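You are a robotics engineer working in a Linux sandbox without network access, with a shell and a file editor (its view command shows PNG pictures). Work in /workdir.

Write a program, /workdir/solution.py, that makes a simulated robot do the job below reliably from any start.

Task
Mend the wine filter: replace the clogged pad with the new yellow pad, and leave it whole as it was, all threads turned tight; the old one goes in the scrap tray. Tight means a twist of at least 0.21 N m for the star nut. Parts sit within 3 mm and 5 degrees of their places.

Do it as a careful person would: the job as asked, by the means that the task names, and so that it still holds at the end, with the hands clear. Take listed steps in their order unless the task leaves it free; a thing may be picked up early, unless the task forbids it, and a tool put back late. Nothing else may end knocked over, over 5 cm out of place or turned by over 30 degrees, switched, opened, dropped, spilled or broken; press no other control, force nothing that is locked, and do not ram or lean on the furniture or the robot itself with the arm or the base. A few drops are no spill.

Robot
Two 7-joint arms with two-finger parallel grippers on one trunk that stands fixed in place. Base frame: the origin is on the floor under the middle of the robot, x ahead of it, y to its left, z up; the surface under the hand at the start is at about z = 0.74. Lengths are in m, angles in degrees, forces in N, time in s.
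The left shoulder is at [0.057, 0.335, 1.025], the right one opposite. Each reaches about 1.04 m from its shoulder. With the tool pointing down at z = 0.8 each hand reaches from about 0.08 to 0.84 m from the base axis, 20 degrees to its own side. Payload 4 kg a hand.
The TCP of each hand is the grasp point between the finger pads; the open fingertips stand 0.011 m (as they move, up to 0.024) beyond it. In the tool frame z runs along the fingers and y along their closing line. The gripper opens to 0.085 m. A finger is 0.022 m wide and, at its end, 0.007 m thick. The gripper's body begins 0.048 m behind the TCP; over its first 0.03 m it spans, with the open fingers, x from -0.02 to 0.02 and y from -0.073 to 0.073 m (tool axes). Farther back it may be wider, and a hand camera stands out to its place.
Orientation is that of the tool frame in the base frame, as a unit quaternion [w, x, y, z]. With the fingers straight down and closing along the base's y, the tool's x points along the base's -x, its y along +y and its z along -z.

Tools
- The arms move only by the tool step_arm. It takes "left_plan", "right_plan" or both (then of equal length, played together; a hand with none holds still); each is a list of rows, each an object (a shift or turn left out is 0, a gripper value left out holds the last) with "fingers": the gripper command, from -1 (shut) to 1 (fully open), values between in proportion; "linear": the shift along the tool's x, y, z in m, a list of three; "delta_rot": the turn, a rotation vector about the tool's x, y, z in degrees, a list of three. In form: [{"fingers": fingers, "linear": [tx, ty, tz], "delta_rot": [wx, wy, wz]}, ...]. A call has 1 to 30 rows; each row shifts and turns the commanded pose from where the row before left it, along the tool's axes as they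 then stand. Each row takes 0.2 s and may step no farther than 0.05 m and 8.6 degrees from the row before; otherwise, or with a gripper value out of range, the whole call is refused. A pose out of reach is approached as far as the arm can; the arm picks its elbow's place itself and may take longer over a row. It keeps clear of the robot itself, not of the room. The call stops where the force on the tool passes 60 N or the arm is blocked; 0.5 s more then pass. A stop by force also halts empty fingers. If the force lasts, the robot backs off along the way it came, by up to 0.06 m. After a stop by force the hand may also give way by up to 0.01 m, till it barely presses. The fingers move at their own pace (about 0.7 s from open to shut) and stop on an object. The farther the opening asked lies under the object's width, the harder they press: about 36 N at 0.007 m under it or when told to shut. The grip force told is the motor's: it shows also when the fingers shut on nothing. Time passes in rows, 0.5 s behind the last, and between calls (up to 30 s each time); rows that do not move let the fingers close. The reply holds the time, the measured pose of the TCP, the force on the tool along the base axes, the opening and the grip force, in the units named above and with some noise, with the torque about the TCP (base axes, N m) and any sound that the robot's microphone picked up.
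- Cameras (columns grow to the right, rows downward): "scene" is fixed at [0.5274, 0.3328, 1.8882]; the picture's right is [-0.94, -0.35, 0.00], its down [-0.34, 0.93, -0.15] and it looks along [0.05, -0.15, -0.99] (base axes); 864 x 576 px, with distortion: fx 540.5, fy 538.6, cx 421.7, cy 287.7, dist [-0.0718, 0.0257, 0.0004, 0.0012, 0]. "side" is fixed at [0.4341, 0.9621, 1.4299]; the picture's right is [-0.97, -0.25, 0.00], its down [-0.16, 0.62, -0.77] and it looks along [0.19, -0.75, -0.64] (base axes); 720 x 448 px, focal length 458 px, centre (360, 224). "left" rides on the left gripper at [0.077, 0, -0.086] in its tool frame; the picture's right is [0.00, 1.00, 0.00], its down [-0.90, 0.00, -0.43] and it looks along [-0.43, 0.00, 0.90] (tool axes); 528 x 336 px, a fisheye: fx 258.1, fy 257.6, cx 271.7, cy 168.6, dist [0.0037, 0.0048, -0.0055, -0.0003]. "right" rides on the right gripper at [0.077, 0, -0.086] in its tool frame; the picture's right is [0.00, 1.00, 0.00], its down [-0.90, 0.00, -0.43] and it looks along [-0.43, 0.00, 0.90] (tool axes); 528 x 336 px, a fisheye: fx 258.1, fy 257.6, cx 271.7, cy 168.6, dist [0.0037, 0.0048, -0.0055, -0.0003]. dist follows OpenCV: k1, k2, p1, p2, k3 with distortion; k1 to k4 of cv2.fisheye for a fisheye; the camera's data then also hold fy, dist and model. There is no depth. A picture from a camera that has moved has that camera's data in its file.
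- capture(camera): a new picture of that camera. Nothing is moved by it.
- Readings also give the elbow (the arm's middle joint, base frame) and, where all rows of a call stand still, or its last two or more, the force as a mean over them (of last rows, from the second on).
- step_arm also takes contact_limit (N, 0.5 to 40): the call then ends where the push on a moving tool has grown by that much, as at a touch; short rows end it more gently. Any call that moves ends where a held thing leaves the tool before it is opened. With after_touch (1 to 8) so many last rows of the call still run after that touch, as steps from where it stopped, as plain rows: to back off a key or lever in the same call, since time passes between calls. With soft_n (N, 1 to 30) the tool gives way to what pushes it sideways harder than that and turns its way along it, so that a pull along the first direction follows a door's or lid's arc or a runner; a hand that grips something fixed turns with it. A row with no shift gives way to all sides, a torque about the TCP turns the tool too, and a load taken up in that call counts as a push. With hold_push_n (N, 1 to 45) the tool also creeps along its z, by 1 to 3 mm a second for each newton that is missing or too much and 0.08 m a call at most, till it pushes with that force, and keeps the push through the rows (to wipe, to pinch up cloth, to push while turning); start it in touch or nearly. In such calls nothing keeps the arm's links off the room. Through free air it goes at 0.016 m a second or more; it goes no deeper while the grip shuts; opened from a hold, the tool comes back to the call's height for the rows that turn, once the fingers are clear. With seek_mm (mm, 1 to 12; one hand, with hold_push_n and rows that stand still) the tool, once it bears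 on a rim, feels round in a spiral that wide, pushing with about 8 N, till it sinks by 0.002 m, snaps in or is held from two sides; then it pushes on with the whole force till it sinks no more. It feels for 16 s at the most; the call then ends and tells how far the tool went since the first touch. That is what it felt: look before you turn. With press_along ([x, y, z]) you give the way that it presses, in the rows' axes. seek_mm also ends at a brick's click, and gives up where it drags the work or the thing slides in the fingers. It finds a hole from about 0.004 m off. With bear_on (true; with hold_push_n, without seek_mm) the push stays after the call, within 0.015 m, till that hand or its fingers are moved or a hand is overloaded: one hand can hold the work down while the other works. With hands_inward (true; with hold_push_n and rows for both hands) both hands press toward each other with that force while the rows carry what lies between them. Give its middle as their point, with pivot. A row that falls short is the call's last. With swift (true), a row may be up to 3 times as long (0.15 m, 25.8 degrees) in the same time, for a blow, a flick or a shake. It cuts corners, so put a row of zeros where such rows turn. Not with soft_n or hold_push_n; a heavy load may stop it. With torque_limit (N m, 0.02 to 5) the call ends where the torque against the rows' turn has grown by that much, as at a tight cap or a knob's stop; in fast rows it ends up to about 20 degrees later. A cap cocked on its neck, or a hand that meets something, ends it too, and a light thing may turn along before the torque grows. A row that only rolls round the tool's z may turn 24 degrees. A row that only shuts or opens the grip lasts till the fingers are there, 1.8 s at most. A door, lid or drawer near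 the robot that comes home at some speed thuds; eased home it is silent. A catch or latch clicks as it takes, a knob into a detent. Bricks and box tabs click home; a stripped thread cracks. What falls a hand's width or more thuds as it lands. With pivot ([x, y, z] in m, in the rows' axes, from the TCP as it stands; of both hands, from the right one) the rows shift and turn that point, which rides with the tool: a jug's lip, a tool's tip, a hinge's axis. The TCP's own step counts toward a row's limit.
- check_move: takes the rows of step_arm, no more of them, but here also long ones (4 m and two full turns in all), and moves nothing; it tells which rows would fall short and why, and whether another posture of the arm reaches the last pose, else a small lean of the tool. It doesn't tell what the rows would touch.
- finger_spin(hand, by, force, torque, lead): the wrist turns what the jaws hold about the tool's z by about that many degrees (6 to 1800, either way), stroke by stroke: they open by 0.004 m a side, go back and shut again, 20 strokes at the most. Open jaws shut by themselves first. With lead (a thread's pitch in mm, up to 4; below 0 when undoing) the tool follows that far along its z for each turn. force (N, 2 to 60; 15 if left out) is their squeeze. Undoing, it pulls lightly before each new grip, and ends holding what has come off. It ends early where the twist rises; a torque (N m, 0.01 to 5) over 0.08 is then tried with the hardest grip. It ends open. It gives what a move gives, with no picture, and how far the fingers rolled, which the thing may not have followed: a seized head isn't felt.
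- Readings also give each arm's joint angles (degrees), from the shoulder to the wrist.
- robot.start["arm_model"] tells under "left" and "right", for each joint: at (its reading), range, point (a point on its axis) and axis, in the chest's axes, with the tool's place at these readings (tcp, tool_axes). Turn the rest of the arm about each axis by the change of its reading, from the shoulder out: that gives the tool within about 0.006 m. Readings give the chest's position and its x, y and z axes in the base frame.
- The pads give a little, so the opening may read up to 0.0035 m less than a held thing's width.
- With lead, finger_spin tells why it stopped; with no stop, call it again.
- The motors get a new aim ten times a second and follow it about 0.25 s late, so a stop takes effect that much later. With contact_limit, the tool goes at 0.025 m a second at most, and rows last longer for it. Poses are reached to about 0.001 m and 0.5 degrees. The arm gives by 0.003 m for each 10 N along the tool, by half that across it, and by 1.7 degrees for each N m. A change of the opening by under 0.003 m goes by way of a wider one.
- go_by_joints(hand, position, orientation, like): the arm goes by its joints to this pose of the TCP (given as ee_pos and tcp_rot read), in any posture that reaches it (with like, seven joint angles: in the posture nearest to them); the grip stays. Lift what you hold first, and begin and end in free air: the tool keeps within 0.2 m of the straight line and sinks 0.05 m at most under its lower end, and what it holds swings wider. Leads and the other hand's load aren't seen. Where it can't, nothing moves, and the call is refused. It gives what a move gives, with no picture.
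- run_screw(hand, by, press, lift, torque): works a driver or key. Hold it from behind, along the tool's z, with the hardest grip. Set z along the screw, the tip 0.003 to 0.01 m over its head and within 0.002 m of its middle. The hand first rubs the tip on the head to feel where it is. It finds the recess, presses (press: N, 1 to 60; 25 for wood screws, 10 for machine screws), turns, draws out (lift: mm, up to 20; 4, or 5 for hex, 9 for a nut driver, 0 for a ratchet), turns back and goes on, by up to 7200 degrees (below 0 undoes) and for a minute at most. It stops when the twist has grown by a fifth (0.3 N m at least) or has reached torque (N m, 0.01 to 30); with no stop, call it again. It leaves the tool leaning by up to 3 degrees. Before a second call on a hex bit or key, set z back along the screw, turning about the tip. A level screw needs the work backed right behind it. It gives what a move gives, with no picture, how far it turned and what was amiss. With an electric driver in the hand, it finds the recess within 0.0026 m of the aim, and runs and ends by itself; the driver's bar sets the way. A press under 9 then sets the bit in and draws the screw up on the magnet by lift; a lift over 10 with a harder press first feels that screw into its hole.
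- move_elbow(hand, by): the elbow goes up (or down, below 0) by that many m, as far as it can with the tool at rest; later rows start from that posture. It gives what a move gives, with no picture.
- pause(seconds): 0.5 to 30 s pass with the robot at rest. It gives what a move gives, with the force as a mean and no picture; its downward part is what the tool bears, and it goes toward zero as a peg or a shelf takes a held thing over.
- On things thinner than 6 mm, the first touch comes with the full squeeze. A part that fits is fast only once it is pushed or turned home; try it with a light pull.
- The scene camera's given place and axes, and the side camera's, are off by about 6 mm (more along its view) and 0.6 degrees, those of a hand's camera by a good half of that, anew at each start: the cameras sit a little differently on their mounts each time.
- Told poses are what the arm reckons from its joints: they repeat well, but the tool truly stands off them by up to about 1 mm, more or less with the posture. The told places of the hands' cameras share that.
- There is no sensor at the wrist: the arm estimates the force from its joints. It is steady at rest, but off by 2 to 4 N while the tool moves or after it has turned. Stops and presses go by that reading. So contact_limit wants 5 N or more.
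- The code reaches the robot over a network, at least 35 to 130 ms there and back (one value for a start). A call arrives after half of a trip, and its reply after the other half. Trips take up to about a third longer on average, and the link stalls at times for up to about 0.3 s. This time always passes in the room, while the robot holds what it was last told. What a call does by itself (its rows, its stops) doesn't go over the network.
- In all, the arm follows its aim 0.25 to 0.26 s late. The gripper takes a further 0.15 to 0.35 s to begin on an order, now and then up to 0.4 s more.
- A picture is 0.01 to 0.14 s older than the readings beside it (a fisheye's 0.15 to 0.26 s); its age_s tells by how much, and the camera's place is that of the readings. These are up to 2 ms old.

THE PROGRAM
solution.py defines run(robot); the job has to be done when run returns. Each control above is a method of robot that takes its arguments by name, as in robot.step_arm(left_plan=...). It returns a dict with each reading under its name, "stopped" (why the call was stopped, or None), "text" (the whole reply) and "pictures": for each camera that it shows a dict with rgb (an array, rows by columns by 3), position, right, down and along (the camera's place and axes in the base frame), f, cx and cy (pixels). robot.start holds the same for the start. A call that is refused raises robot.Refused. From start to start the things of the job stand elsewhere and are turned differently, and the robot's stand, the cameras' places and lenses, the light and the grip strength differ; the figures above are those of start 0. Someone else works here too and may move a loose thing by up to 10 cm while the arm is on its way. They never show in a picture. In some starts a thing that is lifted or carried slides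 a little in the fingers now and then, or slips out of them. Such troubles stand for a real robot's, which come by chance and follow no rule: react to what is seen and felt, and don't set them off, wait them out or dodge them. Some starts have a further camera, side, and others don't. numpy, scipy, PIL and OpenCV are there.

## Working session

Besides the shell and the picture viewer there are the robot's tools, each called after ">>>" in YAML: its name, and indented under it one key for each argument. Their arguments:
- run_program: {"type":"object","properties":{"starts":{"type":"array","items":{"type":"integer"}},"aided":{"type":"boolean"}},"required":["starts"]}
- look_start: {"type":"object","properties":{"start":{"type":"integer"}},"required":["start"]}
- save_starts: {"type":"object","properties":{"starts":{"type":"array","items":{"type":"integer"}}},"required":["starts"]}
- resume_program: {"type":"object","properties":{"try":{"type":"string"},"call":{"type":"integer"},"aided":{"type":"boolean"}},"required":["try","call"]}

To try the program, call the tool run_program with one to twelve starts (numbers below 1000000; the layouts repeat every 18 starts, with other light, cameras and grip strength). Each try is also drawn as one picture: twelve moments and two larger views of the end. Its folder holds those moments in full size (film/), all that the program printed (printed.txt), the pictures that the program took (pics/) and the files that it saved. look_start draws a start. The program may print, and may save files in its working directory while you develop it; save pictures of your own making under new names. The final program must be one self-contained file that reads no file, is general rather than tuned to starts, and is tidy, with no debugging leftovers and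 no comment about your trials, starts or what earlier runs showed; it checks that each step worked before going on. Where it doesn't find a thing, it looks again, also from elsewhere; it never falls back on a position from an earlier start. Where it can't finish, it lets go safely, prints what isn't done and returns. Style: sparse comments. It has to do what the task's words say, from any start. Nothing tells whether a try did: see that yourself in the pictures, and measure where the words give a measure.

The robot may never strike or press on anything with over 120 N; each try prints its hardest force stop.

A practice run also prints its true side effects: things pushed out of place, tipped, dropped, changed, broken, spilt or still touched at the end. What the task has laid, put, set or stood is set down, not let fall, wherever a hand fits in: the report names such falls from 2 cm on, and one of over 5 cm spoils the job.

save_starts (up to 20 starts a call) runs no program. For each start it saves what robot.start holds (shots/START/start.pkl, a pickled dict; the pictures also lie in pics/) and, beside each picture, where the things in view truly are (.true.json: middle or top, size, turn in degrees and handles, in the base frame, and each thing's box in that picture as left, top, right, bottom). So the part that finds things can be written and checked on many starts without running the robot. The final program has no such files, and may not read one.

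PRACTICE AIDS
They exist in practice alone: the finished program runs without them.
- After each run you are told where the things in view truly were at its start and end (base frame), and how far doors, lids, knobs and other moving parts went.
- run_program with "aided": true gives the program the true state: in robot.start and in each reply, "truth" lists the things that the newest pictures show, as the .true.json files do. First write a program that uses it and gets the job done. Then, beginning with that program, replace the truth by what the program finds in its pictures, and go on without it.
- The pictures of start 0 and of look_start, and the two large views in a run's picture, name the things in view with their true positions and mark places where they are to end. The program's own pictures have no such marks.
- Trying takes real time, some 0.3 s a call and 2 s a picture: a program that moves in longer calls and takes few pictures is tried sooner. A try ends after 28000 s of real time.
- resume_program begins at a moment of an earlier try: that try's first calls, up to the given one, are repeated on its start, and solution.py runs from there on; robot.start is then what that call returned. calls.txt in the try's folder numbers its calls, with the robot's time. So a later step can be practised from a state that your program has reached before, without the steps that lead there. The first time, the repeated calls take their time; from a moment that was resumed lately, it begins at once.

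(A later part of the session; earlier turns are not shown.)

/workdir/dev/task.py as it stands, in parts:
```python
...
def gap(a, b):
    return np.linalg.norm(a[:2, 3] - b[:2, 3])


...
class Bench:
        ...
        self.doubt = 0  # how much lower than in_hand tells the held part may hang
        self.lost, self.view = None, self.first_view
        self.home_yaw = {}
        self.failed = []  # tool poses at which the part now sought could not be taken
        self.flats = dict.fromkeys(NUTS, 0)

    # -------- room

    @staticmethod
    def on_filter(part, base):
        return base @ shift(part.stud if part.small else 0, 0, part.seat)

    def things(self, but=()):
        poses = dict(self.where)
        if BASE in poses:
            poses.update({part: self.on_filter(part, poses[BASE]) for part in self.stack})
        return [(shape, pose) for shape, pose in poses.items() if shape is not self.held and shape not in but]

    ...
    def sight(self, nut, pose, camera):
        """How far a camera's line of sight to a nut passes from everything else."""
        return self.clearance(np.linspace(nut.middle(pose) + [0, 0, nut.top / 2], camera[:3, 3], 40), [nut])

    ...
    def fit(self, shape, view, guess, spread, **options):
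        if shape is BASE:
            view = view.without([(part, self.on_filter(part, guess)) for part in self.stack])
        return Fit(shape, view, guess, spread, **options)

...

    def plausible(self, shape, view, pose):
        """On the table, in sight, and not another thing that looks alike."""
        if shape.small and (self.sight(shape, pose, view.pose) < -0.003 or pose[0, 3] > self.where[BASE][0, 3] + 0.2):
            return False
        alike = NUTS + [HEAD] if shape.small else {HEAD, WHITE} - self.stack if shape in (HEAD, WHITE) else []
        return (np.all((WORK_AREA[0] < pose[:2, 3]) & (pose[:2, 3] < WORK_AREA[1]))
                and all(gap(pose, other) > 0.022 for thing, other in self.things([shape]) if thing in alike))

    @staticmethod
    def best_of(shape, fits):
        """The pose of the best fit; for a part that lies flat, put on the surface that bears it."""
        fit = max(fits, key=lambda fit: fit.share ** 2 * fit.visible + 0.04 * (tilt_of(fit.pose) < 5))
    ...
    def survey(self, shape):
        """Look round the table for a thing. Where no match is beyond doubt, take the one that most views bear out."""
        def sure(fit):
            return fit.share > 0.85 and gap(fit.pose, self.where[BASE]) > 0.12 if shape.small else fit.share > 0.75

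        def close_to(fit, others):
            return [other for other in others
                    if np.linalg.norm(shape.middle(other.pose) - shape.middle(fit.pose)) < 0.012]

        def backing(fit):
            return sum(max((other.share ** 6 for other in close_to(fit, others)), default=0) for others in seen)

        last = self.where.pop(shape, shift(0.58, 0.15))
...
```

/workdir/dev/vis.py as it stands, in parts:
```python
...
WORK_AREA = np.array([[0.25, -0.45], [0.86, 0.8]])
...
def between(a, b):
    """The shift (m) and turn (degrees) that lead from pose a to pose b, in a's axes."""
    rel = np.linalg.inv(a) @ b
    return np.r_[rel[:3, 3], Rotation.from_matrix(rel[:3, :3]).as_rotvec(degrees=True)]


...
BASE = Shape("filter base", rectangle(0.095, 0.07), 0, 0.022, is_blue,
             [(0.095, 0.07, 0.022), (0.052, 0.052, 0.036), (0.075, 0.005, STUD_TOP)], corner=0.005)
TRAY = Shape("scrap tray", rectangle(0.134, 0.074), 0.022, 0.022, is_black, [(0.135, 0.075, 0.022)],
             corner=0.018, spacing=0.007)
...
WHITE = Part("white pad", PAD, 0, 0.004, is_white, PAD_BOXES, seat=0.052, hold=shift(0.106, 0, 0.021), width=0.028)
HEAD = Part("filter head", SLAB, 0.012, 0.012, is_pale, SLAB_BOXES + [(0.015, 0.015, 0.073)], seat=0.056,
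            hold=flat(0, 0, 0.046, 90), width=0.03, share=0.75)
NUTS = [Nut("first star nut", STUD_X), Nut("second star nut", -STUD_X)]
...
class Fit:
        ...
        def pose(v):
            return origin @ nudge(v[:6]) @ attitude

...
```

```bash
cd /workdir && cat dev/t33.py; cat dev/t31.py; cat dev/x3.py; grep -n "" runs/033_start57/log.txt | tail -60 | cut -c1-200
```

```text
import sys,re,glob; sys.path.insert(0,'dev')
from t31 import *
def survey(run,name,ns):
    V=[cap(run,n) for n in ns]; j=job(V[0]); nut=ALL[name]; j.lost=nut; j.where[nut]=shift(.5,.1)
    it=iter(V); j.travel=lambda t:None; j.look=lambda:next(it); j.hand=type('H',(),{'aim':DOWN})
    global STATIONS
    import t31; t31.STATIONS[:]=[(0.5,0,0)]*(len(ns)-1)
    t=time.time(); p=j.survey(nut); print(run,ps(p),nut.middle(p)*1e3,[t['centre'] for t in V[0].truth if t['name']=='star nut'],time.time()-t)
    tool,w=j.best_grasp(nut,p); print(' room',j.room(tool,nut,w+PLAY),'head',j.headroom(nut,p))
    class H:
        aim=DOWN
        def settle(s,t): print('settle',ps(t@DOWN)); s.aim=t; return True
        def lower(s,t,**k): print('lower',ps(t@DOWN),j.room(t,nut,0)); s.aim=t
        def move(s,t,**k): print('move',ps(t@DOWN)); s.aim=t
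    j.hand=H(); j.travel=lambda t,**k:True; j.drag_clear(nut,p)
#survey('027_start107','first star nut',[72,75,78,81,88,91,94,97,100,103])
import subprocess
L=open('runs/027_start106/log.txt').read().split('\n'); A=[int(re.match(r'\s+#(\d+)',a)[1]) for a,b in zip(L,L[1:]) if 'spot second star nut' in b and 'exp False' in b and 'capture' in a]; print(A)
survey('027_start106','second star nut',A[8:18])
import sys; sys.path.insert(0,'dev')
from tv import *
exec(open('dev/task.py').read())
def job(v):
    st=v.st; j=Job.__new__(Job); j.mount=st['mount']; j.where={ALL[k]:x for k,x in st['where'].items()}; j.stack={ALL[k] for k in st['stack']}; j.held=ALL.get(st['held']); j.lost=ALL.get(st['lost']); j.failed=[]; return j
if __name__=='__main__':
  ims=[]
  for n in (72,75):
    v=cap('027_start107',n); j=job(v); nut=NUTS[0]
    h=v.pose[2,3]-TABLE; c=place(v.pose,[0,0,0.9*h])
    for z in (0,0.022,0.068):
        print(n,z,[ps(g)[:22]+str(j.plausible(nut,v,g)) for g in search(nut,v,shift(*c[:2],TABLE+z),0.1+h,count=6)])
    g=shift(0.508,0.212,0.762)
    F=j.postures(nut,v,g); F.sort(key=lambda f:-f.share)
    for f in F[:4]: print('  ',fs(f),f.good,j.plausible(nut,v,f.pose))
    f2=max([Fit(nut,v,g@turn(z=a),[0.02,0.02,0.003,12,12,10],reaches=(9,6,4,3,2)) for a in (0,30)],key=lambda f:f.share); print('  loose',fs(f2))
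    ims+= [draw(v,[(nut,f2)],k=1.8), cv2.resize(cv2.cvtColor((v.match(is_knob)*255).astype(np.uint8),cv2.COLOR_GRAY2BGR),None,fx=1.8,fy=1.8)]
  grid(ims,2)

import random
_play=Hand.play; _RNG=[]; _DROPS={}
def play(self, steps, opening=None, **options):
    f=sys._getframe(2).f_code.co_name
    if not _RNG: _RNG.append(random.Random(int(self.pose[0,3]*1e5)+int(time.time())))
    rng=_RNG[0]; part=self.side=='left' and JOB.held
    if part and f=='travel' and len(steps)>2 and _DROPS.get(part.name,0)<MAXD and rng.random()<PD.get(part.name,PD['']):
        _DROPS[part.name]=_DROPS.get(part.name,0)+1
        k=rng.randint(1,len(steps))
        if _play(self, steps[:k], opening, **options):
            L('!!! DROP',part.name,ps(self.pose@JOB.in_hand)); print('drop',part.name,ps(self.pose@JOB.in_hand))
            _play(self,[np.zeros(6)],self.opening+0.02); _play(self,[np.zeros(6)],0)
        return False
    return _play(self, steps, opening, **options)
Hand.play=play
MAXD=2; PD={'':0.14,'first star nut':0.35,'second star nut':0.35}
115:  #100 rest<look<locate<pick t268/456 (508.8 -203.1 831.2|49.03 t0.4) j1 51 j7 83 F[ 0.3  0.6 -0.9] T0.00 w0.0/26  
116:  #101 capture
117:    spot first star nut (665.7 -274.3 744.0|26.20 t0.0) n30 sh0.52 exp (568.3 -276.0 752.0|178.08 t65.0) [([0.653, 0.221, 0.777], 61.0, 65), ([0.685, 0.079, 0.821], -96.0, 0)]
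118:  #102 move<travel t277/471 (551.2 -161.9 836.7|115.99 t0.0) j1 49 j7 24 F[-0.5 -1.1  1.2] T-0.10 w0.0/25  
119:  #103 rest<look<locate<pick t278/472 (551.2 -161.2 836.4|115.99 t0.0) j1 49 j7 24 F[-0.5 -0.9  0.7] T-0.04 w0.0/26  
120:  #104 capture
121:    spot first star nut (569.3 -261.3 752.0|-129.50 t65.0) n30 sh0.51 exp (665.7 -274.3 744.0|26.20 t0.0) [([0.653, 0.221, 0.777], 61.0, 65), ([0.685, 0.079, 0.821], -96.0, 0)]
122:  #105 move<travel t287/487 (506.9 -205.2 830.8|41.37 t0.3) j1 51 j7 90 F[ 0.3  0.5 -0.9] T-0.04 w0.0/25  
123:  #106 rest<look<locate<pick t288/489 (507.0 -205.1 831.1|41.47 t0.2) j1 51 j7 90 F[-0.1  0.4 -1. ] T-0.06 w0.0/26  
124:  #107 capture
125:    spot first star nut (650.9 -281.4 758.5|111.23 t90.0) n35 sh0.62 exp (569.3 -261.3 752.0|-129.50 t65.0) [([0.653, 0.221, 0.777], 61.0, 65), ([0.685, 0.079, 0.821], -96.0, 0)]
126:  #108 move<travel t296/502 (552.0 -165.9 830.9|111.19 t0.1) j1 49 j7 28 F[-1.   0.8  2.1] T0.04 w0.0/26  
127:  #109 rest<look<locate<pick t297/503 (552.1 -166.0 831.2|111.10 t0.0) j1 49 j7 28 F[-2.5  0.   1.9] T0.05 w0.0/26  
128:  #110 capture
129:    spot first star nut (255.7 -213.9 748.0|-134.79 t65.0) n24 sh0.86 exp (650.9 -281.4 758.5|111.23 t90.0) [([0.653, 0.221, 0.777], 61.0, 65), ([0.685, 0.079, 0.821], -96.0, 0)]
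130:  #111 move<travel t306/517 (241.7 -211.4 827.2|171.40 t0.3) j1 86 j7 -45 F[-2.1 -0.7  3.1] T0.02 w0.0/26  
131:  #112 rest<look<locate<pick t307/519 (242.0 -211.1 826.6|171.28 t0.2) j1 86 j7 -45 F[-1.7  0.1  3.3] T0.05 w0.0/26  
132:  #113 capture
133:    spot first star nut False exp (255.7 -213.9 748.0|-134.79 t65.0) [([0.653, 0.221, 0.777], 61.0, 65), ([0.685, 0.079, 0.821], -96.0, 0)]
134:  #114 move<travel t310/524 (398.5 -213.3 991.5|171.28 t0.2) j1 66 j7 -40 F[-2.2 -0.8  2.2] T-0.05 w0.0/26  
135:  #115 rest<look<survey<survey t311/525 (398.2 -213.4 991.2|171.28 t0.2) j1 67 j7 -40 F[-3.1  0.4  2.7] T-0.06 w0.0/26  
136:  #116 capture
137:  #117 move<travel t315/533 (429.0 -99.2 991.6|169.90 t0.2) j1 64 j7 -26 F[-2.3  0.1  3.1] T0.03 w0.0/26  
138:  #118 rest<look<survey<survey t316/534 (428.9 -99.7 991.3|169.90 t0.1) j1 64 j7 -27 F[-2.   0.7  3.6] T0.02 w0.0/26  
139:  #119 capture
140:  #120 move<travel t321/544 (534.3 -116.3 991.2|169.90 t0.1) j1 50 j7 -25 F[-1.8  0.1  2.8] T-0.08 w0.0/26  
141:  #121 rest<look<survey<survey t322/544 (534.2 -116.4 991.7|169.90 t0.2) j1 50 j7 -25 F[-2.1  0.5  3. ] T-0.17 w0.0/26  
142:  #122 capture
143:    survey first star nut (567.4 -276.3 752.0|173.91 t65.0) [([0.653, 0.221, 0.777], 61.0, 65), ([0.685, 0.079, 0.821], -96.0, 0)]
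144:  #123 move<travel t335/568 (508.9 -202.7 830.4|44.92 t0.1) j1 52 j7 88 F[-0.3  1.5 -0.3] T0.04 w0.0/26  
145:  #124 rest<look<locate<pick t336/569 (508.9 -202.5 830.6|44.92 t0.1) j1 52 j7 88 F[ 0.4  1.1 -2. ] T0.11 w0.0/26  
146:  #125 capture
147:    spot first star nut (681.0 -266.3 752.0|-95.83 t65.0) n29 sh0.58 exp (567.4 -276.3 752.0|173.91 t65.0) [([0.653, 0.221, 0.777], 61.0, 65), ([0.685, 0.079, 0.821], -96.0, 0)]
148:Traceback (most recent call last):
149:  File "solution.py", line 1616, in run
150:    try: job.carry_out(step)
151:         ~~~~~~~~~~~~~^^^^^^
152:  File "solution.py", line 1524, in carry_out
153:    return step()
154:  File "solution.py", line 1503, in <lambda>
155:    ("take off the first nut", lambda: self.take_nut_off(NUTS[0])),
156:                                       ~~~~~~~~~~~~~~~~~^^^^^^^^^
157:  File "solution.py", line 1318, in take_nut_off
158:    self.park(nut)
159:    ~~~~~~~~~^^^^^
160:  File "solution.py", line 1211, in park
161:    self.put_aside(part, goal, side=next(self.free_rails(part), None))
162:    ~~~~~~~~~~~~~~^^^^^^^^^^^^^^^^^^^^^^^^^^^^^^^^^^^^^^^^^^^^^^^^^^^^
163:  File "solution.py", line 1192, in put_aside
164:    self.pick(part, None if part is self.lost else side)
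165:    ~~~~~~~~~^^^^^^^^^^^^^^^^^^^^^^^^^^^^^^^^^^^^^^^^^^^
166:  File "solution.py", line 1062, in pick
167:    pose = self.locate(part, stand)
168:  File "solution.py", line 936, in locate
169:    raise Trouble(f"the {shape.name} cannot be made out")
170:<run_path>.Trouble: the first star nut cannot be made out
171:
172:  #126 grip<withdraw t343/584 (508.9 -202.5 830.5|44.92 t0.1) j1 52 j7 88 F[ 0.5  1.  -1.3] T0.10 w12.8/0  
173:  #127 move<withdraw t344/586 (509.5 -203.0 941.6|44.92 t0.2) j1 50 j7 86 F[-0.3 -0.1 -1. ] T-0.02 w12.8/0  
174:  #128 move<travel t348/589 (449.4 310.5 1082.0|45.03 t0.2) j1 18 j7 136 F[ 0.4  0.8 -1.6] T-0.10 w12.8/0  
```

```bash
cd /workdir && sed -n 1,491p dev/vis.py
```

```text
"""Mend the wine filter: take it apart, scrap the clogged pad, rebuild it on the yellow pad.

The left hand does the work and finds every part with its own camera, by matching the part's
outline. Poses are 4x4 matrices in the base frame. A part's origin is the middle of its underside,
with x along its length and z up.
"""
import contextlib
import copy
import itertools

import cv2
import numpy as np
from scipy.spatial.transform import Rotation

TABLE = 0.74
TRAY_FLOOR, RAIL_TOP = 0.004, 0.022
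STUD_X, STUD_TOP, PITCH = 0.07, 0.08, 0.00125
SHOULDER = np.array([0.057, 0.335, 1.025])
HAND_LENGTH, MAX_OPENING = 0.3095, 0.085
LEAST_REACH, REACH = 0.26, 0.715
WORK_AREA = np.array([[0.25, -0.45], [0.86, 0.8]])


# ---------------------------------------------------------------- poses

def shift(x=0.0, y=0.0, z=0.0):
    pose = np.eye(4)
    pose[:3, 3] = x, y, z
    return pose


def turn(x=0.0, y=0.0, z=0.0):
    pose = np.eye(4)
    pose[:3, :3] = Rotation.from_rotvec([x, y, z], degrees=True).as_matrix()
    return pose


def flat(x, y, z, yaw):
    return shift(x, y, z) @ turn(z=yaw)


def nudge(step):
    return shift(*step[:3]) @ turn(*step[3:])


def between(a, b):
    """The shift (m) and turn (degrees) that lead from pose a to pose b, in a's axes."""
    rel = np.linalg.inv(a) @ b
    return np.r_[rel[:3, 3], Rotation.from_matrix(rel[:3, :3]).as_rotvec(degrees=True)]


def place(pose, points):
    return np.asarray(points, float) @ pose[:3, :3].T + pose[:3, 3]


def yaw_of(pose):
    return np.degrees(np.arctan2(pose[1, 0], pose[0, 0]))


def tilt_of(pose):
    return np.degrees(np.arccos(np.clip(pose[2, 2], -1, 1)))


def wrap(angle, period=360):
    return (angle + period / 2) % period - period / 2


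def nearest_twin(pose, like, period=180):
    """The same symmetric thing, described with the yaw nearest to that of `like`."""
    return pose @ turn(z=period * round(wrap(yaw_of(like) - yaw_of(pose)) / period))


# ---------------------------------------------------------------- shapes

def above(value, limit, width):
    return np.clip((value - limit) / width + 0.5, 0, 1)


# How well a pixel matches a material, from its redness, blueness and brightness against the table's.
def is_blue(r, b, light):
    return above(b - r, 0.45, 0.16) * above(-r, 0.1, 0.1)


def is_yellow(r, b, light):
    return above(-b, 0.12, 0.1) * above(-r, -0.12, 0.08) * above(light, -0.9, 0.3)


def is_red(r, b, light):
    return above(r, 0.36, 0.2) * above(r - 1.5 * b, 0.2, 0.2)


def is_wine(r, b, light):
    return above(r, 0.27, 0.16) * above(b, 0.17, 0.12)


def is_pale(r, b, light):
    return above(b - r, 0.13, 0.1) * above(r - b, -0.55, 0.12) * above(b, 0.04, 0.06) * above(light, -0.95, 0.3)


def is_white(r, b, light):
    shaded = above(b - r, 0.03, 0.06) * above(r - b, -0.3, 0.1) * above(light, -0.7, 0.3) * above(-light, -0.2, 0.2)
    return np.maximum(is_pale(r, b, light), 0.45 * shaded)


def is_black(r, b, light):
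    return above(-light, 0.75, 0.3) * above(-r, -0.12, 0.1) * above(r - b, -0.58, 0.15) * above(b, 0.04, 0.1)


def is_knob(r, b, light):
    walls = above(-light, 1.15, 0.3) * above(-r, -0.12, 0.06) * above(r - b, -0.5, 0.15)
    return np.maximum(is_black(r, b, light - 0.35), walls)


def is_brown(r, b, light):
    return above(-light, 0.4, 0.2) * above(r, 0.03, 0.06) * above(-r, -0.4, 0.1) * above(-b, -0.12, 0.1)


def rectangle(a, b):
    return [(a, -b), (a, b), (-a, b), (-a, -b)]


def eared(reach, width, half=0.052):
    side = [(half, -half), (half, -width), (reach, -width), (reach, width), (half, width), (half, half)]
    return side + [(-x, -y) for x, y in side]


def ring(radius, z, angles):
    angles = np.radians(angles)
    return np.c_[radius * np.cos(angles), radius * np.sin(angles), np.full(len(angles), z)]


class Shape:
    """An upright prism of one material. `boxes` (half length, half width, height) are the room it takes."""

    small, period = False, 180

    def __init__(self, name, outline, bottom, top, material, boxes, corner=0.003, spacing=0.004, share=0.6):
        self.name, self.bottom, self.top, self.material = name, bottom, top, material
        self.boxes, self.least_share = boxes, share
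        self.outline = np.array(outline)
        self.radius = np.linalg.norm(self.outline, axis=1).max()
        points, tangents = [], []
        for a, b in zip(self.outline, np.roll(self.outline, -1, axis=0)):
            length = np.linalg.norm(b - a)
            along = (b - a) / length
            count = max(1, int((length - 2 * corner) / spacing))
            for i in range(count):
                points.append(a + along * (corner + (i + 0.5) * (length - 2 * corner) / count))
                tangents.append([*along, 0])
        self.points, self.tangents = np.array(points), np.array(tangents)

    def rim(self, z):
        return np.c_[self.points, np.full(len(self.points), z)]

    def middle(self, pose):
        return place(pose, [0, 0, self.top / 2])

    def silhouette(self, eye):
        """Points, tangents and weights of the outline seen from `eye` (own axes).

        Where a wall shows, the outline is its lower edge, which shadows make less sure.
        """
        wall = np.cross(eye - self.rim(0), self.tangents)[:, 2] > 0
        return np.c_[self.points, np.where(wall, self.bottom, self.top)], self.tangents, np.where(wall, 0.5, 1.0)


class Part(Shape):
    """A part of the filter: its height in the stack, where the TCP holds it and its width there."""

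    def __init__(self, *shape, seat, hold, width, **options):
        super().__init__(*shape, **options)
        self.seat, self.hold, self.width = seat, hold @ DOWN, width


class Nut(Part):
    """A six-lobed knob on a round hub. Its outline is known from every side."""

    small, period = True, 60
    KNOB_MIDDLE, HEIGHT = 0.02, 0.026
    UPRIGHT = np.eye(4)
    ON_SIDE = shift(-0.013, 0, 0.0145) @ turn(y=90) @ turn(z=30)
    LEANING = shift(-0.012, 0, 0.008) @ turn(y=65) @ turn(z=30)
    UPSIDE_DOWN = shift(z=HEIGHT) @ turn(y=180)

    def __init__(self, name, stud):
        lobes = np.add.outer(np.arange(30, 360, 60), [-6, 6]).ravel()
        super().__init__(name, ring(0.0162, 0, lobes)[:, :2], 0, self.HEIGHT, is_knob, [(0.0165, 0.0165, self.HEIGHT)],
                         corner=0, seat=0.068, hold=shift(z=0.031), width=0.0285)
        self.stud = stud
        self.bodies = [np.r_[ring(0.0164, 0.013, lobes), ring(0.0164, 0.0242, lobes), ring(0.0148, 0.026, lobes)],
                       np.vstack([ring(0.0089, z, np.arange(0, 360, 20)) for z in (0, 0.013)])]

    def body(self, pose):
        return place(pose, np.vstack(self.bodies))

    def silhouette(self, eye):
        frame = Rotation.align_vectors([eye - [0, 0, 0.015]], [[0, 0, 1]])[0].as_matrix()

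        def seen(points):
            local = (points - eye) @ frame
            return (1000 * local[:, :2] / -local[:, 2:]).astype(np.float32)

        hulls = [body[cv2.convexHull(seen(body), returnPoints=False).ravel()] for body in self.bodies]
        points, tangents = [], []
        for hull, other in zip(hulls, map(seen, hulls[::-1])):
            for a, b in zip(hull, np.roll(hull, -1, axis=0)):
                length = np.linalg.norm(b - a)
                count = max(1, round(length / 0.0022))
                samples = a + (b - a) * (np.arange(count)[:, None] + 0.5) / count
                for point, pixel in zip(samples, seen(samples)):
                    if cv2.pointPolygonTest(other, tuple(map(float, pixel)), True) < -2:
                        points.append(point)
                        tangents.append((b - a) / length)
        return np.array(points), np.array(tangents), np.ones(len(points))


DOWN = turn(y=180)
PAD, SLAB = eared(0.112, 0.014), eared(0.092, 0.021)
PAD_BOXES = [(0.052, 0.052, 0.004), (0.112, 0.014, 0.004)]
SLAB_BOXES = [(0.052, 0.052, 0.012), (0.092, 0.021, 0.012)]
BASE = Shape("filter base", rectangle(0.095, 0.07), 0, 0.022, is_blue,
             [(0.095, 0.07, 0.022), (0.052, 0.052, 0.036), (0.075, 0.005, STUD_TOP)], corner=0.005)
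TRAY = Shape("scrap tray", rectangle(0.134, 0.074), 0.022, 0.022, is_black, [(0.135, 0.075, 0.022)],
             corner=0.018, spacing=0.007)
BOARD = Shape("pad board", rectangle(0.13, 0.145), 0, 0.01, is_brown, [(0.13, 0.145, 0.01), (0.045, 0.135, RAIL_TOP)],
              corner=0.006, spacing=0.008, share=0.5)
CLOGGED = Part("clogged pad", PAD, 0, 0.004, is_wine, PAD_BOXES, seat=0.036, hold=shift(0.097, 0, 0.021), width=0.028)
YELLOW = Part("yellow pad", PAD, 0, 0.004, is_yellow, PAD_BOXES, seat=0.036, hold=shift(0.097, 0, 0.021), width=0.028)
PLATE = Part("red plate", SLAB, 0, 0.012, is_red, SLAB_BOXES, seat=0.04, hold=shift(0.078, 0, 0.024), width=0.042,
             share=0.5)
WHITE = Part("white pad", PAD, 0, 0.004, is_white, PAD_BOXES, seat=0.052, hold=shift(0.106, 0, 0.021), width=0.028)
HEAD = Part("filter head", SLAB, 0.012, 0.012, is_pale, SLAB_BOXES + [(0.015, 0.015, 0.073)], seat=0.056,
            hold=flat(0, 0, 0.046, 90), width=0.03, share=0.75)
NUTS = [Nut("first star nut", STUD_X), Nut("second star nut", -STUD_X)]


# ---------------------------------------------------------------- vision

def camera_pose(picture):
    pose = shift(*picture["position"])
    axes = np.column_stack([picture["right"], picture["down"], picture["along"]])
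    pose[:3, :3] = Rotation.from_matrix(axes).as_matrix()
    return pose


def fingertip(opening):
    """How far the fingertips stand beyond the TCP."""
    return 0.024 - 0.013 * (opening / MAX_OPENING) ** 3


def tints(rgb):
    logs = np.log(np.asarray(rgb, np.float32) + 4)
    return logs[..., 0] - logs[..., 1], logs[..., 2] - logs[..., 1], logs[..., 1]


def sample(image, pixels):
    pixels = np.asarray(pixels, np.float32)
    grid = pixels.reshape(len(pixels), -1, 2)
    values = cv2.remap(image, grid[..., 0], grid[..., 1], cv2.INTER_LINEAR)
    return values.reshape(pixels.shape[:-1] + image.shape[2:])


class View:
    """One picture of the hand camera."""

    def __init__(self, picture, on_tool, mount, opening, table_tint=None):
        self.lens = picture["f"], picture["fy"], picture["cx"], picture["cy"], picture["dist"]
        self.told = camera_pose(picture)
        self.tool = self.told @ np.linalg.inv(on_tool)
        self.remount(mount)
        self.rgb = np.asarray(picture["rgb"], np.float32)
        self.clear = self.unhidden(opening)
        smooth = cv2.GaussianBlur(self.rgb, (0, 0), 0.9)
        red, blue, light = tints(smooth)
        headroom = np.percentile(smooth[self.clear > 0], 99.9, axis=0).clip(240) - smooth
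        exposed = (self.clear > 0) & (headroom.min(axis=2) > 5)
        if table_tint is None:
            wood = exposed & (light > np.percentile(light[exposed], 50))
            table_tint = np.median(red[wood]), np.median(blue[wood])
        self.table_tint = table_tint
        red, blue = red - table_tint[0], blue - table_tint[1]
        # A channel that has run into its limit hides how red, or how yellow, the pixel is.
        red = np.where(headroom[..., 0] < 5, np.maximum(red, -0.5 * blue.clip(0, 0.2)), red)
        blue = blue - 0.26 * above(-headroom[..., 1], -11, 20) ** 2 * (blue < 0.13)
        wood = (self.clear > 0) & (np.abs(red) < 0.05) & (np.abs(blue) < 0.07)
        self.colour = red, blue, light - np.percentile(light[wood] if wood.sum() > 500 else light, 55)
        self.matches = {}

    def remount(self, mount):
        self.pose = self.told @ nudge(mount)

    def project(self, points):
        fx, fy, cx, cy, k = self.lens
        x, y, z = np.moveaxis((points - self.pose[:3, 3]) @ self.pose[:3, :3], -1, 0)
        radius = np.hypot(x, y) + 1e-12
        angle = np.minimum(np.arctan2(radius, z), 1.45)
        a2 = angle * angle
        scale = angle * (1 + a2 * (k[0] + a2 * (k[1] + a2 * (k[2] + a2 * k[3])))) / radius
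        return np.stack([fx * x * scale + cx, fy * y * scale + cy], axis=-1)

    def unhidden(self, opening):
        """1 where the picture shows the room, 0 on the gripper and outside the lens circle."""
        fx, _, cx, cy, _ = self.lens
        mask = np.zeros(self.rgb.shape[:2], np.uint8)
        cv2.circle(mask, (int(cx), int(cy)), int(1.0 * fx), 1, -1)
        mask[:2], mask[-2:], mask[:, :2], mask[:, -2:] = 0, 0, 0, 0
        inner, tip = opening / 2, fingertip(opening)
        for side in (1, -1):
            pad = [(x, y, z) for x in (-0.012, 0.012) for y in (inner - 0.0005, inner + 0.009)
                   for z in (tip + 0.0005, tip - 0.04)]
            knuckle = [(x, y, tip - 0.036) for x in (-0.015, 0.015) for y in (inner, inner + 0.034)]
            root = [(x, y, -0.07) for x in (-0.02, 0.02) for y in (0.012, 0.075)]
            back = [(0.012, inner + 0.011, tip - 0.004)] + pad[1::2] + [(0.014, inner + 0.016, tip - 0.04)]
            palm = [(x, y, z) for x in (-0.02, 0.02) for y in (0, 0.04) for z in (-0.046, -0.08)]
            for body in (pad, knuckle + root, back, palm):
                pixels = self.project(place(self.tool, np.array(body) * [1, side, 1]))
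                cv2.fillConvexPoly(mask, cv2.convexHull(pixels.round().astype(np.int32)), 0)
        return mask.astype(np.float32)

    def match(self, material):
        if material not in self.matches:
            self.matches[material] = material(*self.colour).astype(np.float32)
        return self.matches[material] * self.clear

    def without(self, things):
        """The same view, leaving out what these (shape, pose) pairs cover."""
        cover = np.zeros(self.clear.shape, np.uint8)
        for shape, pose in things:
            for z in (0, shape.top / 2, shape.top):
                cv2.fillPoly(cover, [self.project(place(pose, shape.rim(z))).round().astype(np.int32)], 1)
        view = copy.copy(self)
        view.clear = self.clear * (1 - cv2.dilate(cover, np.ones((5, 5), np.uint8)))
        return view


def search(shape, view, level, span, count=3):
    """The likeliest poses of a shape that lies flat on the x-y plane of the pose `level`."""
    cell = 0.001 if shape.small else 0.002
    margin = int((shape.radius + 0.012) / cell)
    size = int(span / cell) + margin
    axis = np.arange(-size, size + 1) * cell
    x, y = np.meshgrid(axis, axis)
    pixels = view.project(place(level, np.stack([x, y, np.full_like(x, shape.top)], axis=-1)))
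    evidence = 2 * sample(view.match(shape.material), pixels) - sample(view.clear, pixels)
    band = np.ones((9, 9), np.uint8)
    best = np.full((len(axis) - 2 * margin,) * 2, -1.0)
    best_yaw = np.zeros_like(best)
    for yaw in np.arange(0, shape.period, 30 if shape.small else 4):
        body = np.zeros((2 * margin + 1,) * 2, np.uint8)
        corners = (shape.outline @ turn(z=yaw)[:2, :2].T / cell + margin) * 16
        cv2.fillPoly(body, [corners.round().astype(np.int32)], 1, shift=4)
        inside, outside = body - cv2.erode(body, band), cv2.dilate(body, band) - body
        template = (inside / inside.sum() - outside / outside.sum()).astype(np.float32)
        score = cv2.matchTemplate(evidence, template, cv2.TM_CCORR) / 2
        best_yaw[score > best] = yaw
        best = np.maximum(best, score)
    poses = []
    while len(poses) < count and best.max() > 0.15:
        row, column = np.unravel_index(best.argmax(), best.shape)
        poses.append(level @ flat(axis[column + margin], axis[row + margin], 0, best_yaw[row, column]))
        cv2.circle(best, (int(column), int(row)), int(0.4 * shape.radius / cell), -1.0, -1)
    return poses


def centred(nut, view, guess):
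    """A guess, moved to the middle of the patch that a nut makes in a view however it lies."""
    disc = np.vstack([ring(r, 0.014, np.arange(0, 360, 0.12 / r)) for r in np.arange(0.002, 0.025, 0.002)])
    for _ in range(5):
        weight = sample(view.match(nut.material), view.project(place(guess, disc))) > 0.5
        guess = guess @ shift(*(weight @ disc[:, :2]) / (weight.sum() + 1))
    return guess


def bore_contrast(view, pose):
    """How much darker a nut's bore is than the hub round it, were the nut lying upside down at this pose."""
    def light(radius):
        return sample(view.colour[2], view.project(place(pose, ring(radius, 0, np.arange(0, 360, 30)))))

    return np.median(light(0.0065)) - np.median(light(0.0018))


class Edges:
    """Where a view shows the outline of a shape, within `reach` pixels of where `pose` puts it."""

    def __init__(self, shape, view, pose, reach):
        self.view = view
        points, tangents, weight = shape.silhouette(place(np.linalg.inv(pose), view.pose[:3, 3]))
        pixels = view.project(place(pose, points))
        along = view.project(place(pose, points + 0.0005 * tangents)) - pixels
        along /= np.linalg.norm(along, axis=1, keepdims=True)
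        normal = np.c_[-along[:, 1], along[:, 0]]
        steps = np.arange(-reach - 3, reach + 3.01, 0.5)
        grid = (pixels[:, None, None] + steps[None, :, None, None] * normal[:, None, None]
                + np.arange(-2, 3)[None, None, :, None] * (0.5 if shape.small else 1) * along[:, None, None])
        profile = sample(view.rgb, grid).mean(axis=2)
        match = sample(view.match(shape.material), grid).mean(axis=2)
        seen = sample(view.clear, grid).min(axis=2)[:, np.abs(steps) <= 3].min(axis=1) > 0.99
        slope = np.linalg.norm(profile[:, 7:-5] - profile[:, 5:-7], axis=2)
        contrast = slope / (np.linalg.norm(profile[:, 6:-6], axis=2) + 60)
        inner, outer = match[:, :-12], match[:, 12:]
        steps = steps[6:-6]
        peak = np.zeros_like(slope, bool)
        peak[:, 1:-1] = (slope[:, 1:-1] >= slope[:, :-2]) & (slope[:, 1:-1] > slope[:, 2:])
        merit = peak * contrast / (contrast + 0.04) * inner * (1 - 0.6 * outer)
        index = (merit * (1 - 0.5 * np.abs(steps) / reach)).argmax(axis=1).clip(1, len(steps) - 2)
        rows = np.arange(len(points))
        a, b, c = slope[rows, index - 1], slope[rows, index], slope[rows, index + 1]
        offset = steps[index] + 0.25 * (a - c) / np.minimum(a - 2 * b + c, -1e-6)
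        found = seen & (merit[rows, index] > 0.14)
        self.seen, self.found = seen, found
        self.points, self.normal = points[found], normal[found]
        self.pixels = (pixels + offset[:, None] * normal)[found]
        self.weight = weight[found]

    def misses(self, pose):
        return np.sum((self.view.project(place(pose, self.points)) - self.pixels) * self.normal, axis=1)


def descend(misses, weight, start, centre, spread, scale):
    """A few steps of robust least squares, with a Gaussian prior on the parameters."""
    values = start.copy()
    jacobian = None
    for _ in range(4):
        now = misses(values)
        if jacobian is None:
            jacobian = np.column_stack([(misses(values + 1e-3 * step) - now) / 1e-3 for step in np.diag(spread)])
        w = weight / (1 + (now / scale) ** 2) ** 2 / 0.5 ** 2
        lhs = jacobian.T @ (jacobian * w[:, None]) + np.eye(len(values))
        values = values - spread * np.linalg.solve(lhs, jacobian.T @ (w * now) + (values - centre) / spread)
    return values


LYING = np.array([0.02, 0.02, 1e-6, 1e-4, 1e-4, 10])
LEVEL = np.array([0.02, 0.02, 0.01, 0.3, 0.3, 10])
LOOSE = np.array([0.02, 0.02, 0.01, 10, 10, 10])


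class Fit:
    """A shape's pose, refined on its edges. `share` is the part of the visible outline that agrees.

    `spread` tells how far the guess may be off, along and about the base axes.
    """

    def __init__(self, shape, view, guess, spread=LYING, reaches=(8, 5, 3, 2)):
        origin = shift(*guess[:3, 3])
        attitude = np.linalg.inv(origin) @ guess

        def pose(v):
            return origin @ nudge(v[:6]) @ attitude

        spread = np.r_[spread, 0.1]
        values = np.zeros(7)
        self.pose, self.count, self.share, self.good = guess, 0, 0.0, False
        for reach in reaches[1:] if shape.small else reaches:
            edges = Edges(shape, view, pose(values), reach)
            if len(edges.points) < 6:
                return
            values = descend(lambda v: edges.misses(pose(v)) + v[6], edges.weight,
                             values, np.zeros(7), spread, 0.5 * reach)
        self.pose, self.edges = pose(values), edges
        agree = np.abs(edges.misses(self.pose) + values[6]) < 1.0
        self.count = int(agree.sum())
        self.share = self.count / edges.seen.sum()
        self.visible = edges.seen.mean()
        weakest = np.linalg.eigvalsh(edges.normal[agree].T @ edges.normal[agree])[0]
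        self.good = self.share >= shape.least_share and weakest >= (1.5 if shape.small else 5)


def calibrate(views, bases):
    """The hand camera's error of mounting, from views of the closed filter taken all round it."""
    origin = flat(*bases[0][:2, 3], TABLE, yaw_of(bases[0]))
    spread = np.r_[[0.005] * 3, [0.4] * 3, 0.01, 0.01, 3, 0.001, 0.001, 1, 0.15, 0.15, 0.001]
    values = np.zeros(len(spread))

    def poses(v):
        base = origin @ flat(v[6], v[7], 0, v[8])
        return (BASE, base @ shift(z=v[14]), v[12]), (HEAD, base @ flat(v[9], v[10], HEAD.seat, v[11]), v[13])

    def misses(v):
        for view in views:
            view.remount(v[:6])
        return np.concatenate([e.misses(pose) + bias for shape, pose, bias in poses(v) for e in edges[shape]])

    edges = {BASE: [Edges(BASE, view, base, 3) for view, base in zip(views, bases)], HEAD: []}
    for scale in (10, 3, 1.5, 1, 0.7):
        weight = np.concatenate([np.where(e.weight < 1, 0.1, 1) for e in edges[BASE] + edges[HEAD]])
        values = descend(misses, weight, values, np.zeros(len(spread)), spread, scale)
        scatter = np.median(np.abs(misses(values)))
        if scale < 10:
            edges = {shape: [Edges(shape, view, pose, 3) for view in views] for shape, pose, _ in poses(values)}
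    return values[:6], origin @ flat(values[6], values[7], 0, values[8]), scatter
```

```bash
cd /workdir && python3 - <<'E'
import re
s=open('dev/task.py').read()
old=s[s.index('    def plausible(self'):s.index('    @staticmethod\n    def best_of')]
new='''    def plausible(self, shape, view, pose):
        """On the table, in sight, and not another thing that looks alike."""
        if shape.small:
            by_tray = TRAY in self.where and np.all(np.abs(between(self.where[TRAY], pose)[:2]) < [0.155, 0.095])
            if by_tray or self.sight(shape, pose, view.pose) < -0.003 or pose[0, 3] > self.where[BASE][0, 3] + 0.2:
                return False
        alike = NUTS + [HEAD] if shape.small else {HEAD, WHITE} - self.stack if shape in (HEAD, WHITE) else []
        return (np.all((WORK_AREA[0] < pose[:2, 3]) & (pose[:2, 3] < WORK_AREA[1]))
                and all(gap(pose, other) > 0.022 for thing, other in self.things([shape]) if thing in alike))

'''
s=s.replace(old,new)
old=s[s.index('        def sure(fit):'):s.index('        def close_to(fit')]
new='''        def sure(fit):
            if shape.small:
                return fit.share > 0.85 and gap(fit.pose, self.where[BASE]) > 0.12 and gap(fit.pose, last) < 0.25
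            return fit.share > 0.75

'''
s=s.replace(old,new)
s=s.replace('''            return sum(max((other.share ** 6 for other in close_to(fit, others)), default=0) for others in seen)
''','''            votes = [max((other.share ** 6 for other in close_to(fit, others)), default=0) for others in seen]
            return sum(votes) / (1 + (gap(fit.pose, last) / 0.25) ** 2)
''')
open('dev/task.py','w').write(s)
E
for r in 57 69; do grep -n "DROP\|survey first\|survey second\|capture" runs/033_start$r/log.txt | cut -c1-120 | awk '/DROP/{f=1} f' | tail -n +1 | head -70 | tr '\n' ';' | sed 's/  */ /g' ; echo; echo; done
```

```text
82:!!! DROP first star nut (644.5 220.3 843.8|-127.65 t0.1);88: #74 capture;91: #77 capture;94: #80 capture;97: #83 capture;100: #86 capture;103: #89 capture;106: #92 capture;109: #95 capture;112: #98 capture;113: survey first star nut (568.3 -276.0 752.0|178.08 t65.0) [([0.653, 0.221, 0.777], 61.0, 65), ([0.685, 0.079, 0.82;116: #101 capture;120: #104 capture;124: #107 capture;128: #110 capture;132: #113 capture;136: #116 capture;139: #119 capture;142: #122 capture;143: survey first star nut (567.4 -276.3 752.0|173.91 t65.0) [([0.653, 0.221, 0.777], 61.0, 65), ([0.685, 0.079, 0.82;146: #125 capture;

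135:!!! DROP second star nut (570.2 111.2 843.0|-113.92 t0.3);141: #123 capture;144: #126 capture;147: #129 capture;150: #132 capture;153: #135 capture;156: #138 capture;157: survey second star nut (553.9 -172.4 752.0|-50.78 t65.0) [([0.487, 0.29, 0.753], -40.0, 0), ([0.57, 0.112, 0.753;160: #141 capture;164: #144 capture;168: #147 capture;172: #150 capture;176: #153 capture;180: #156 capture;188: #163 capture;196: #170 capture;204: #177 capture;212: #184 capture;220: #191 capture;228: #198 capture;236: #205 capture;244: #212 capture;252: #219 capture;260: #226 capture;268: #233 capture;
```

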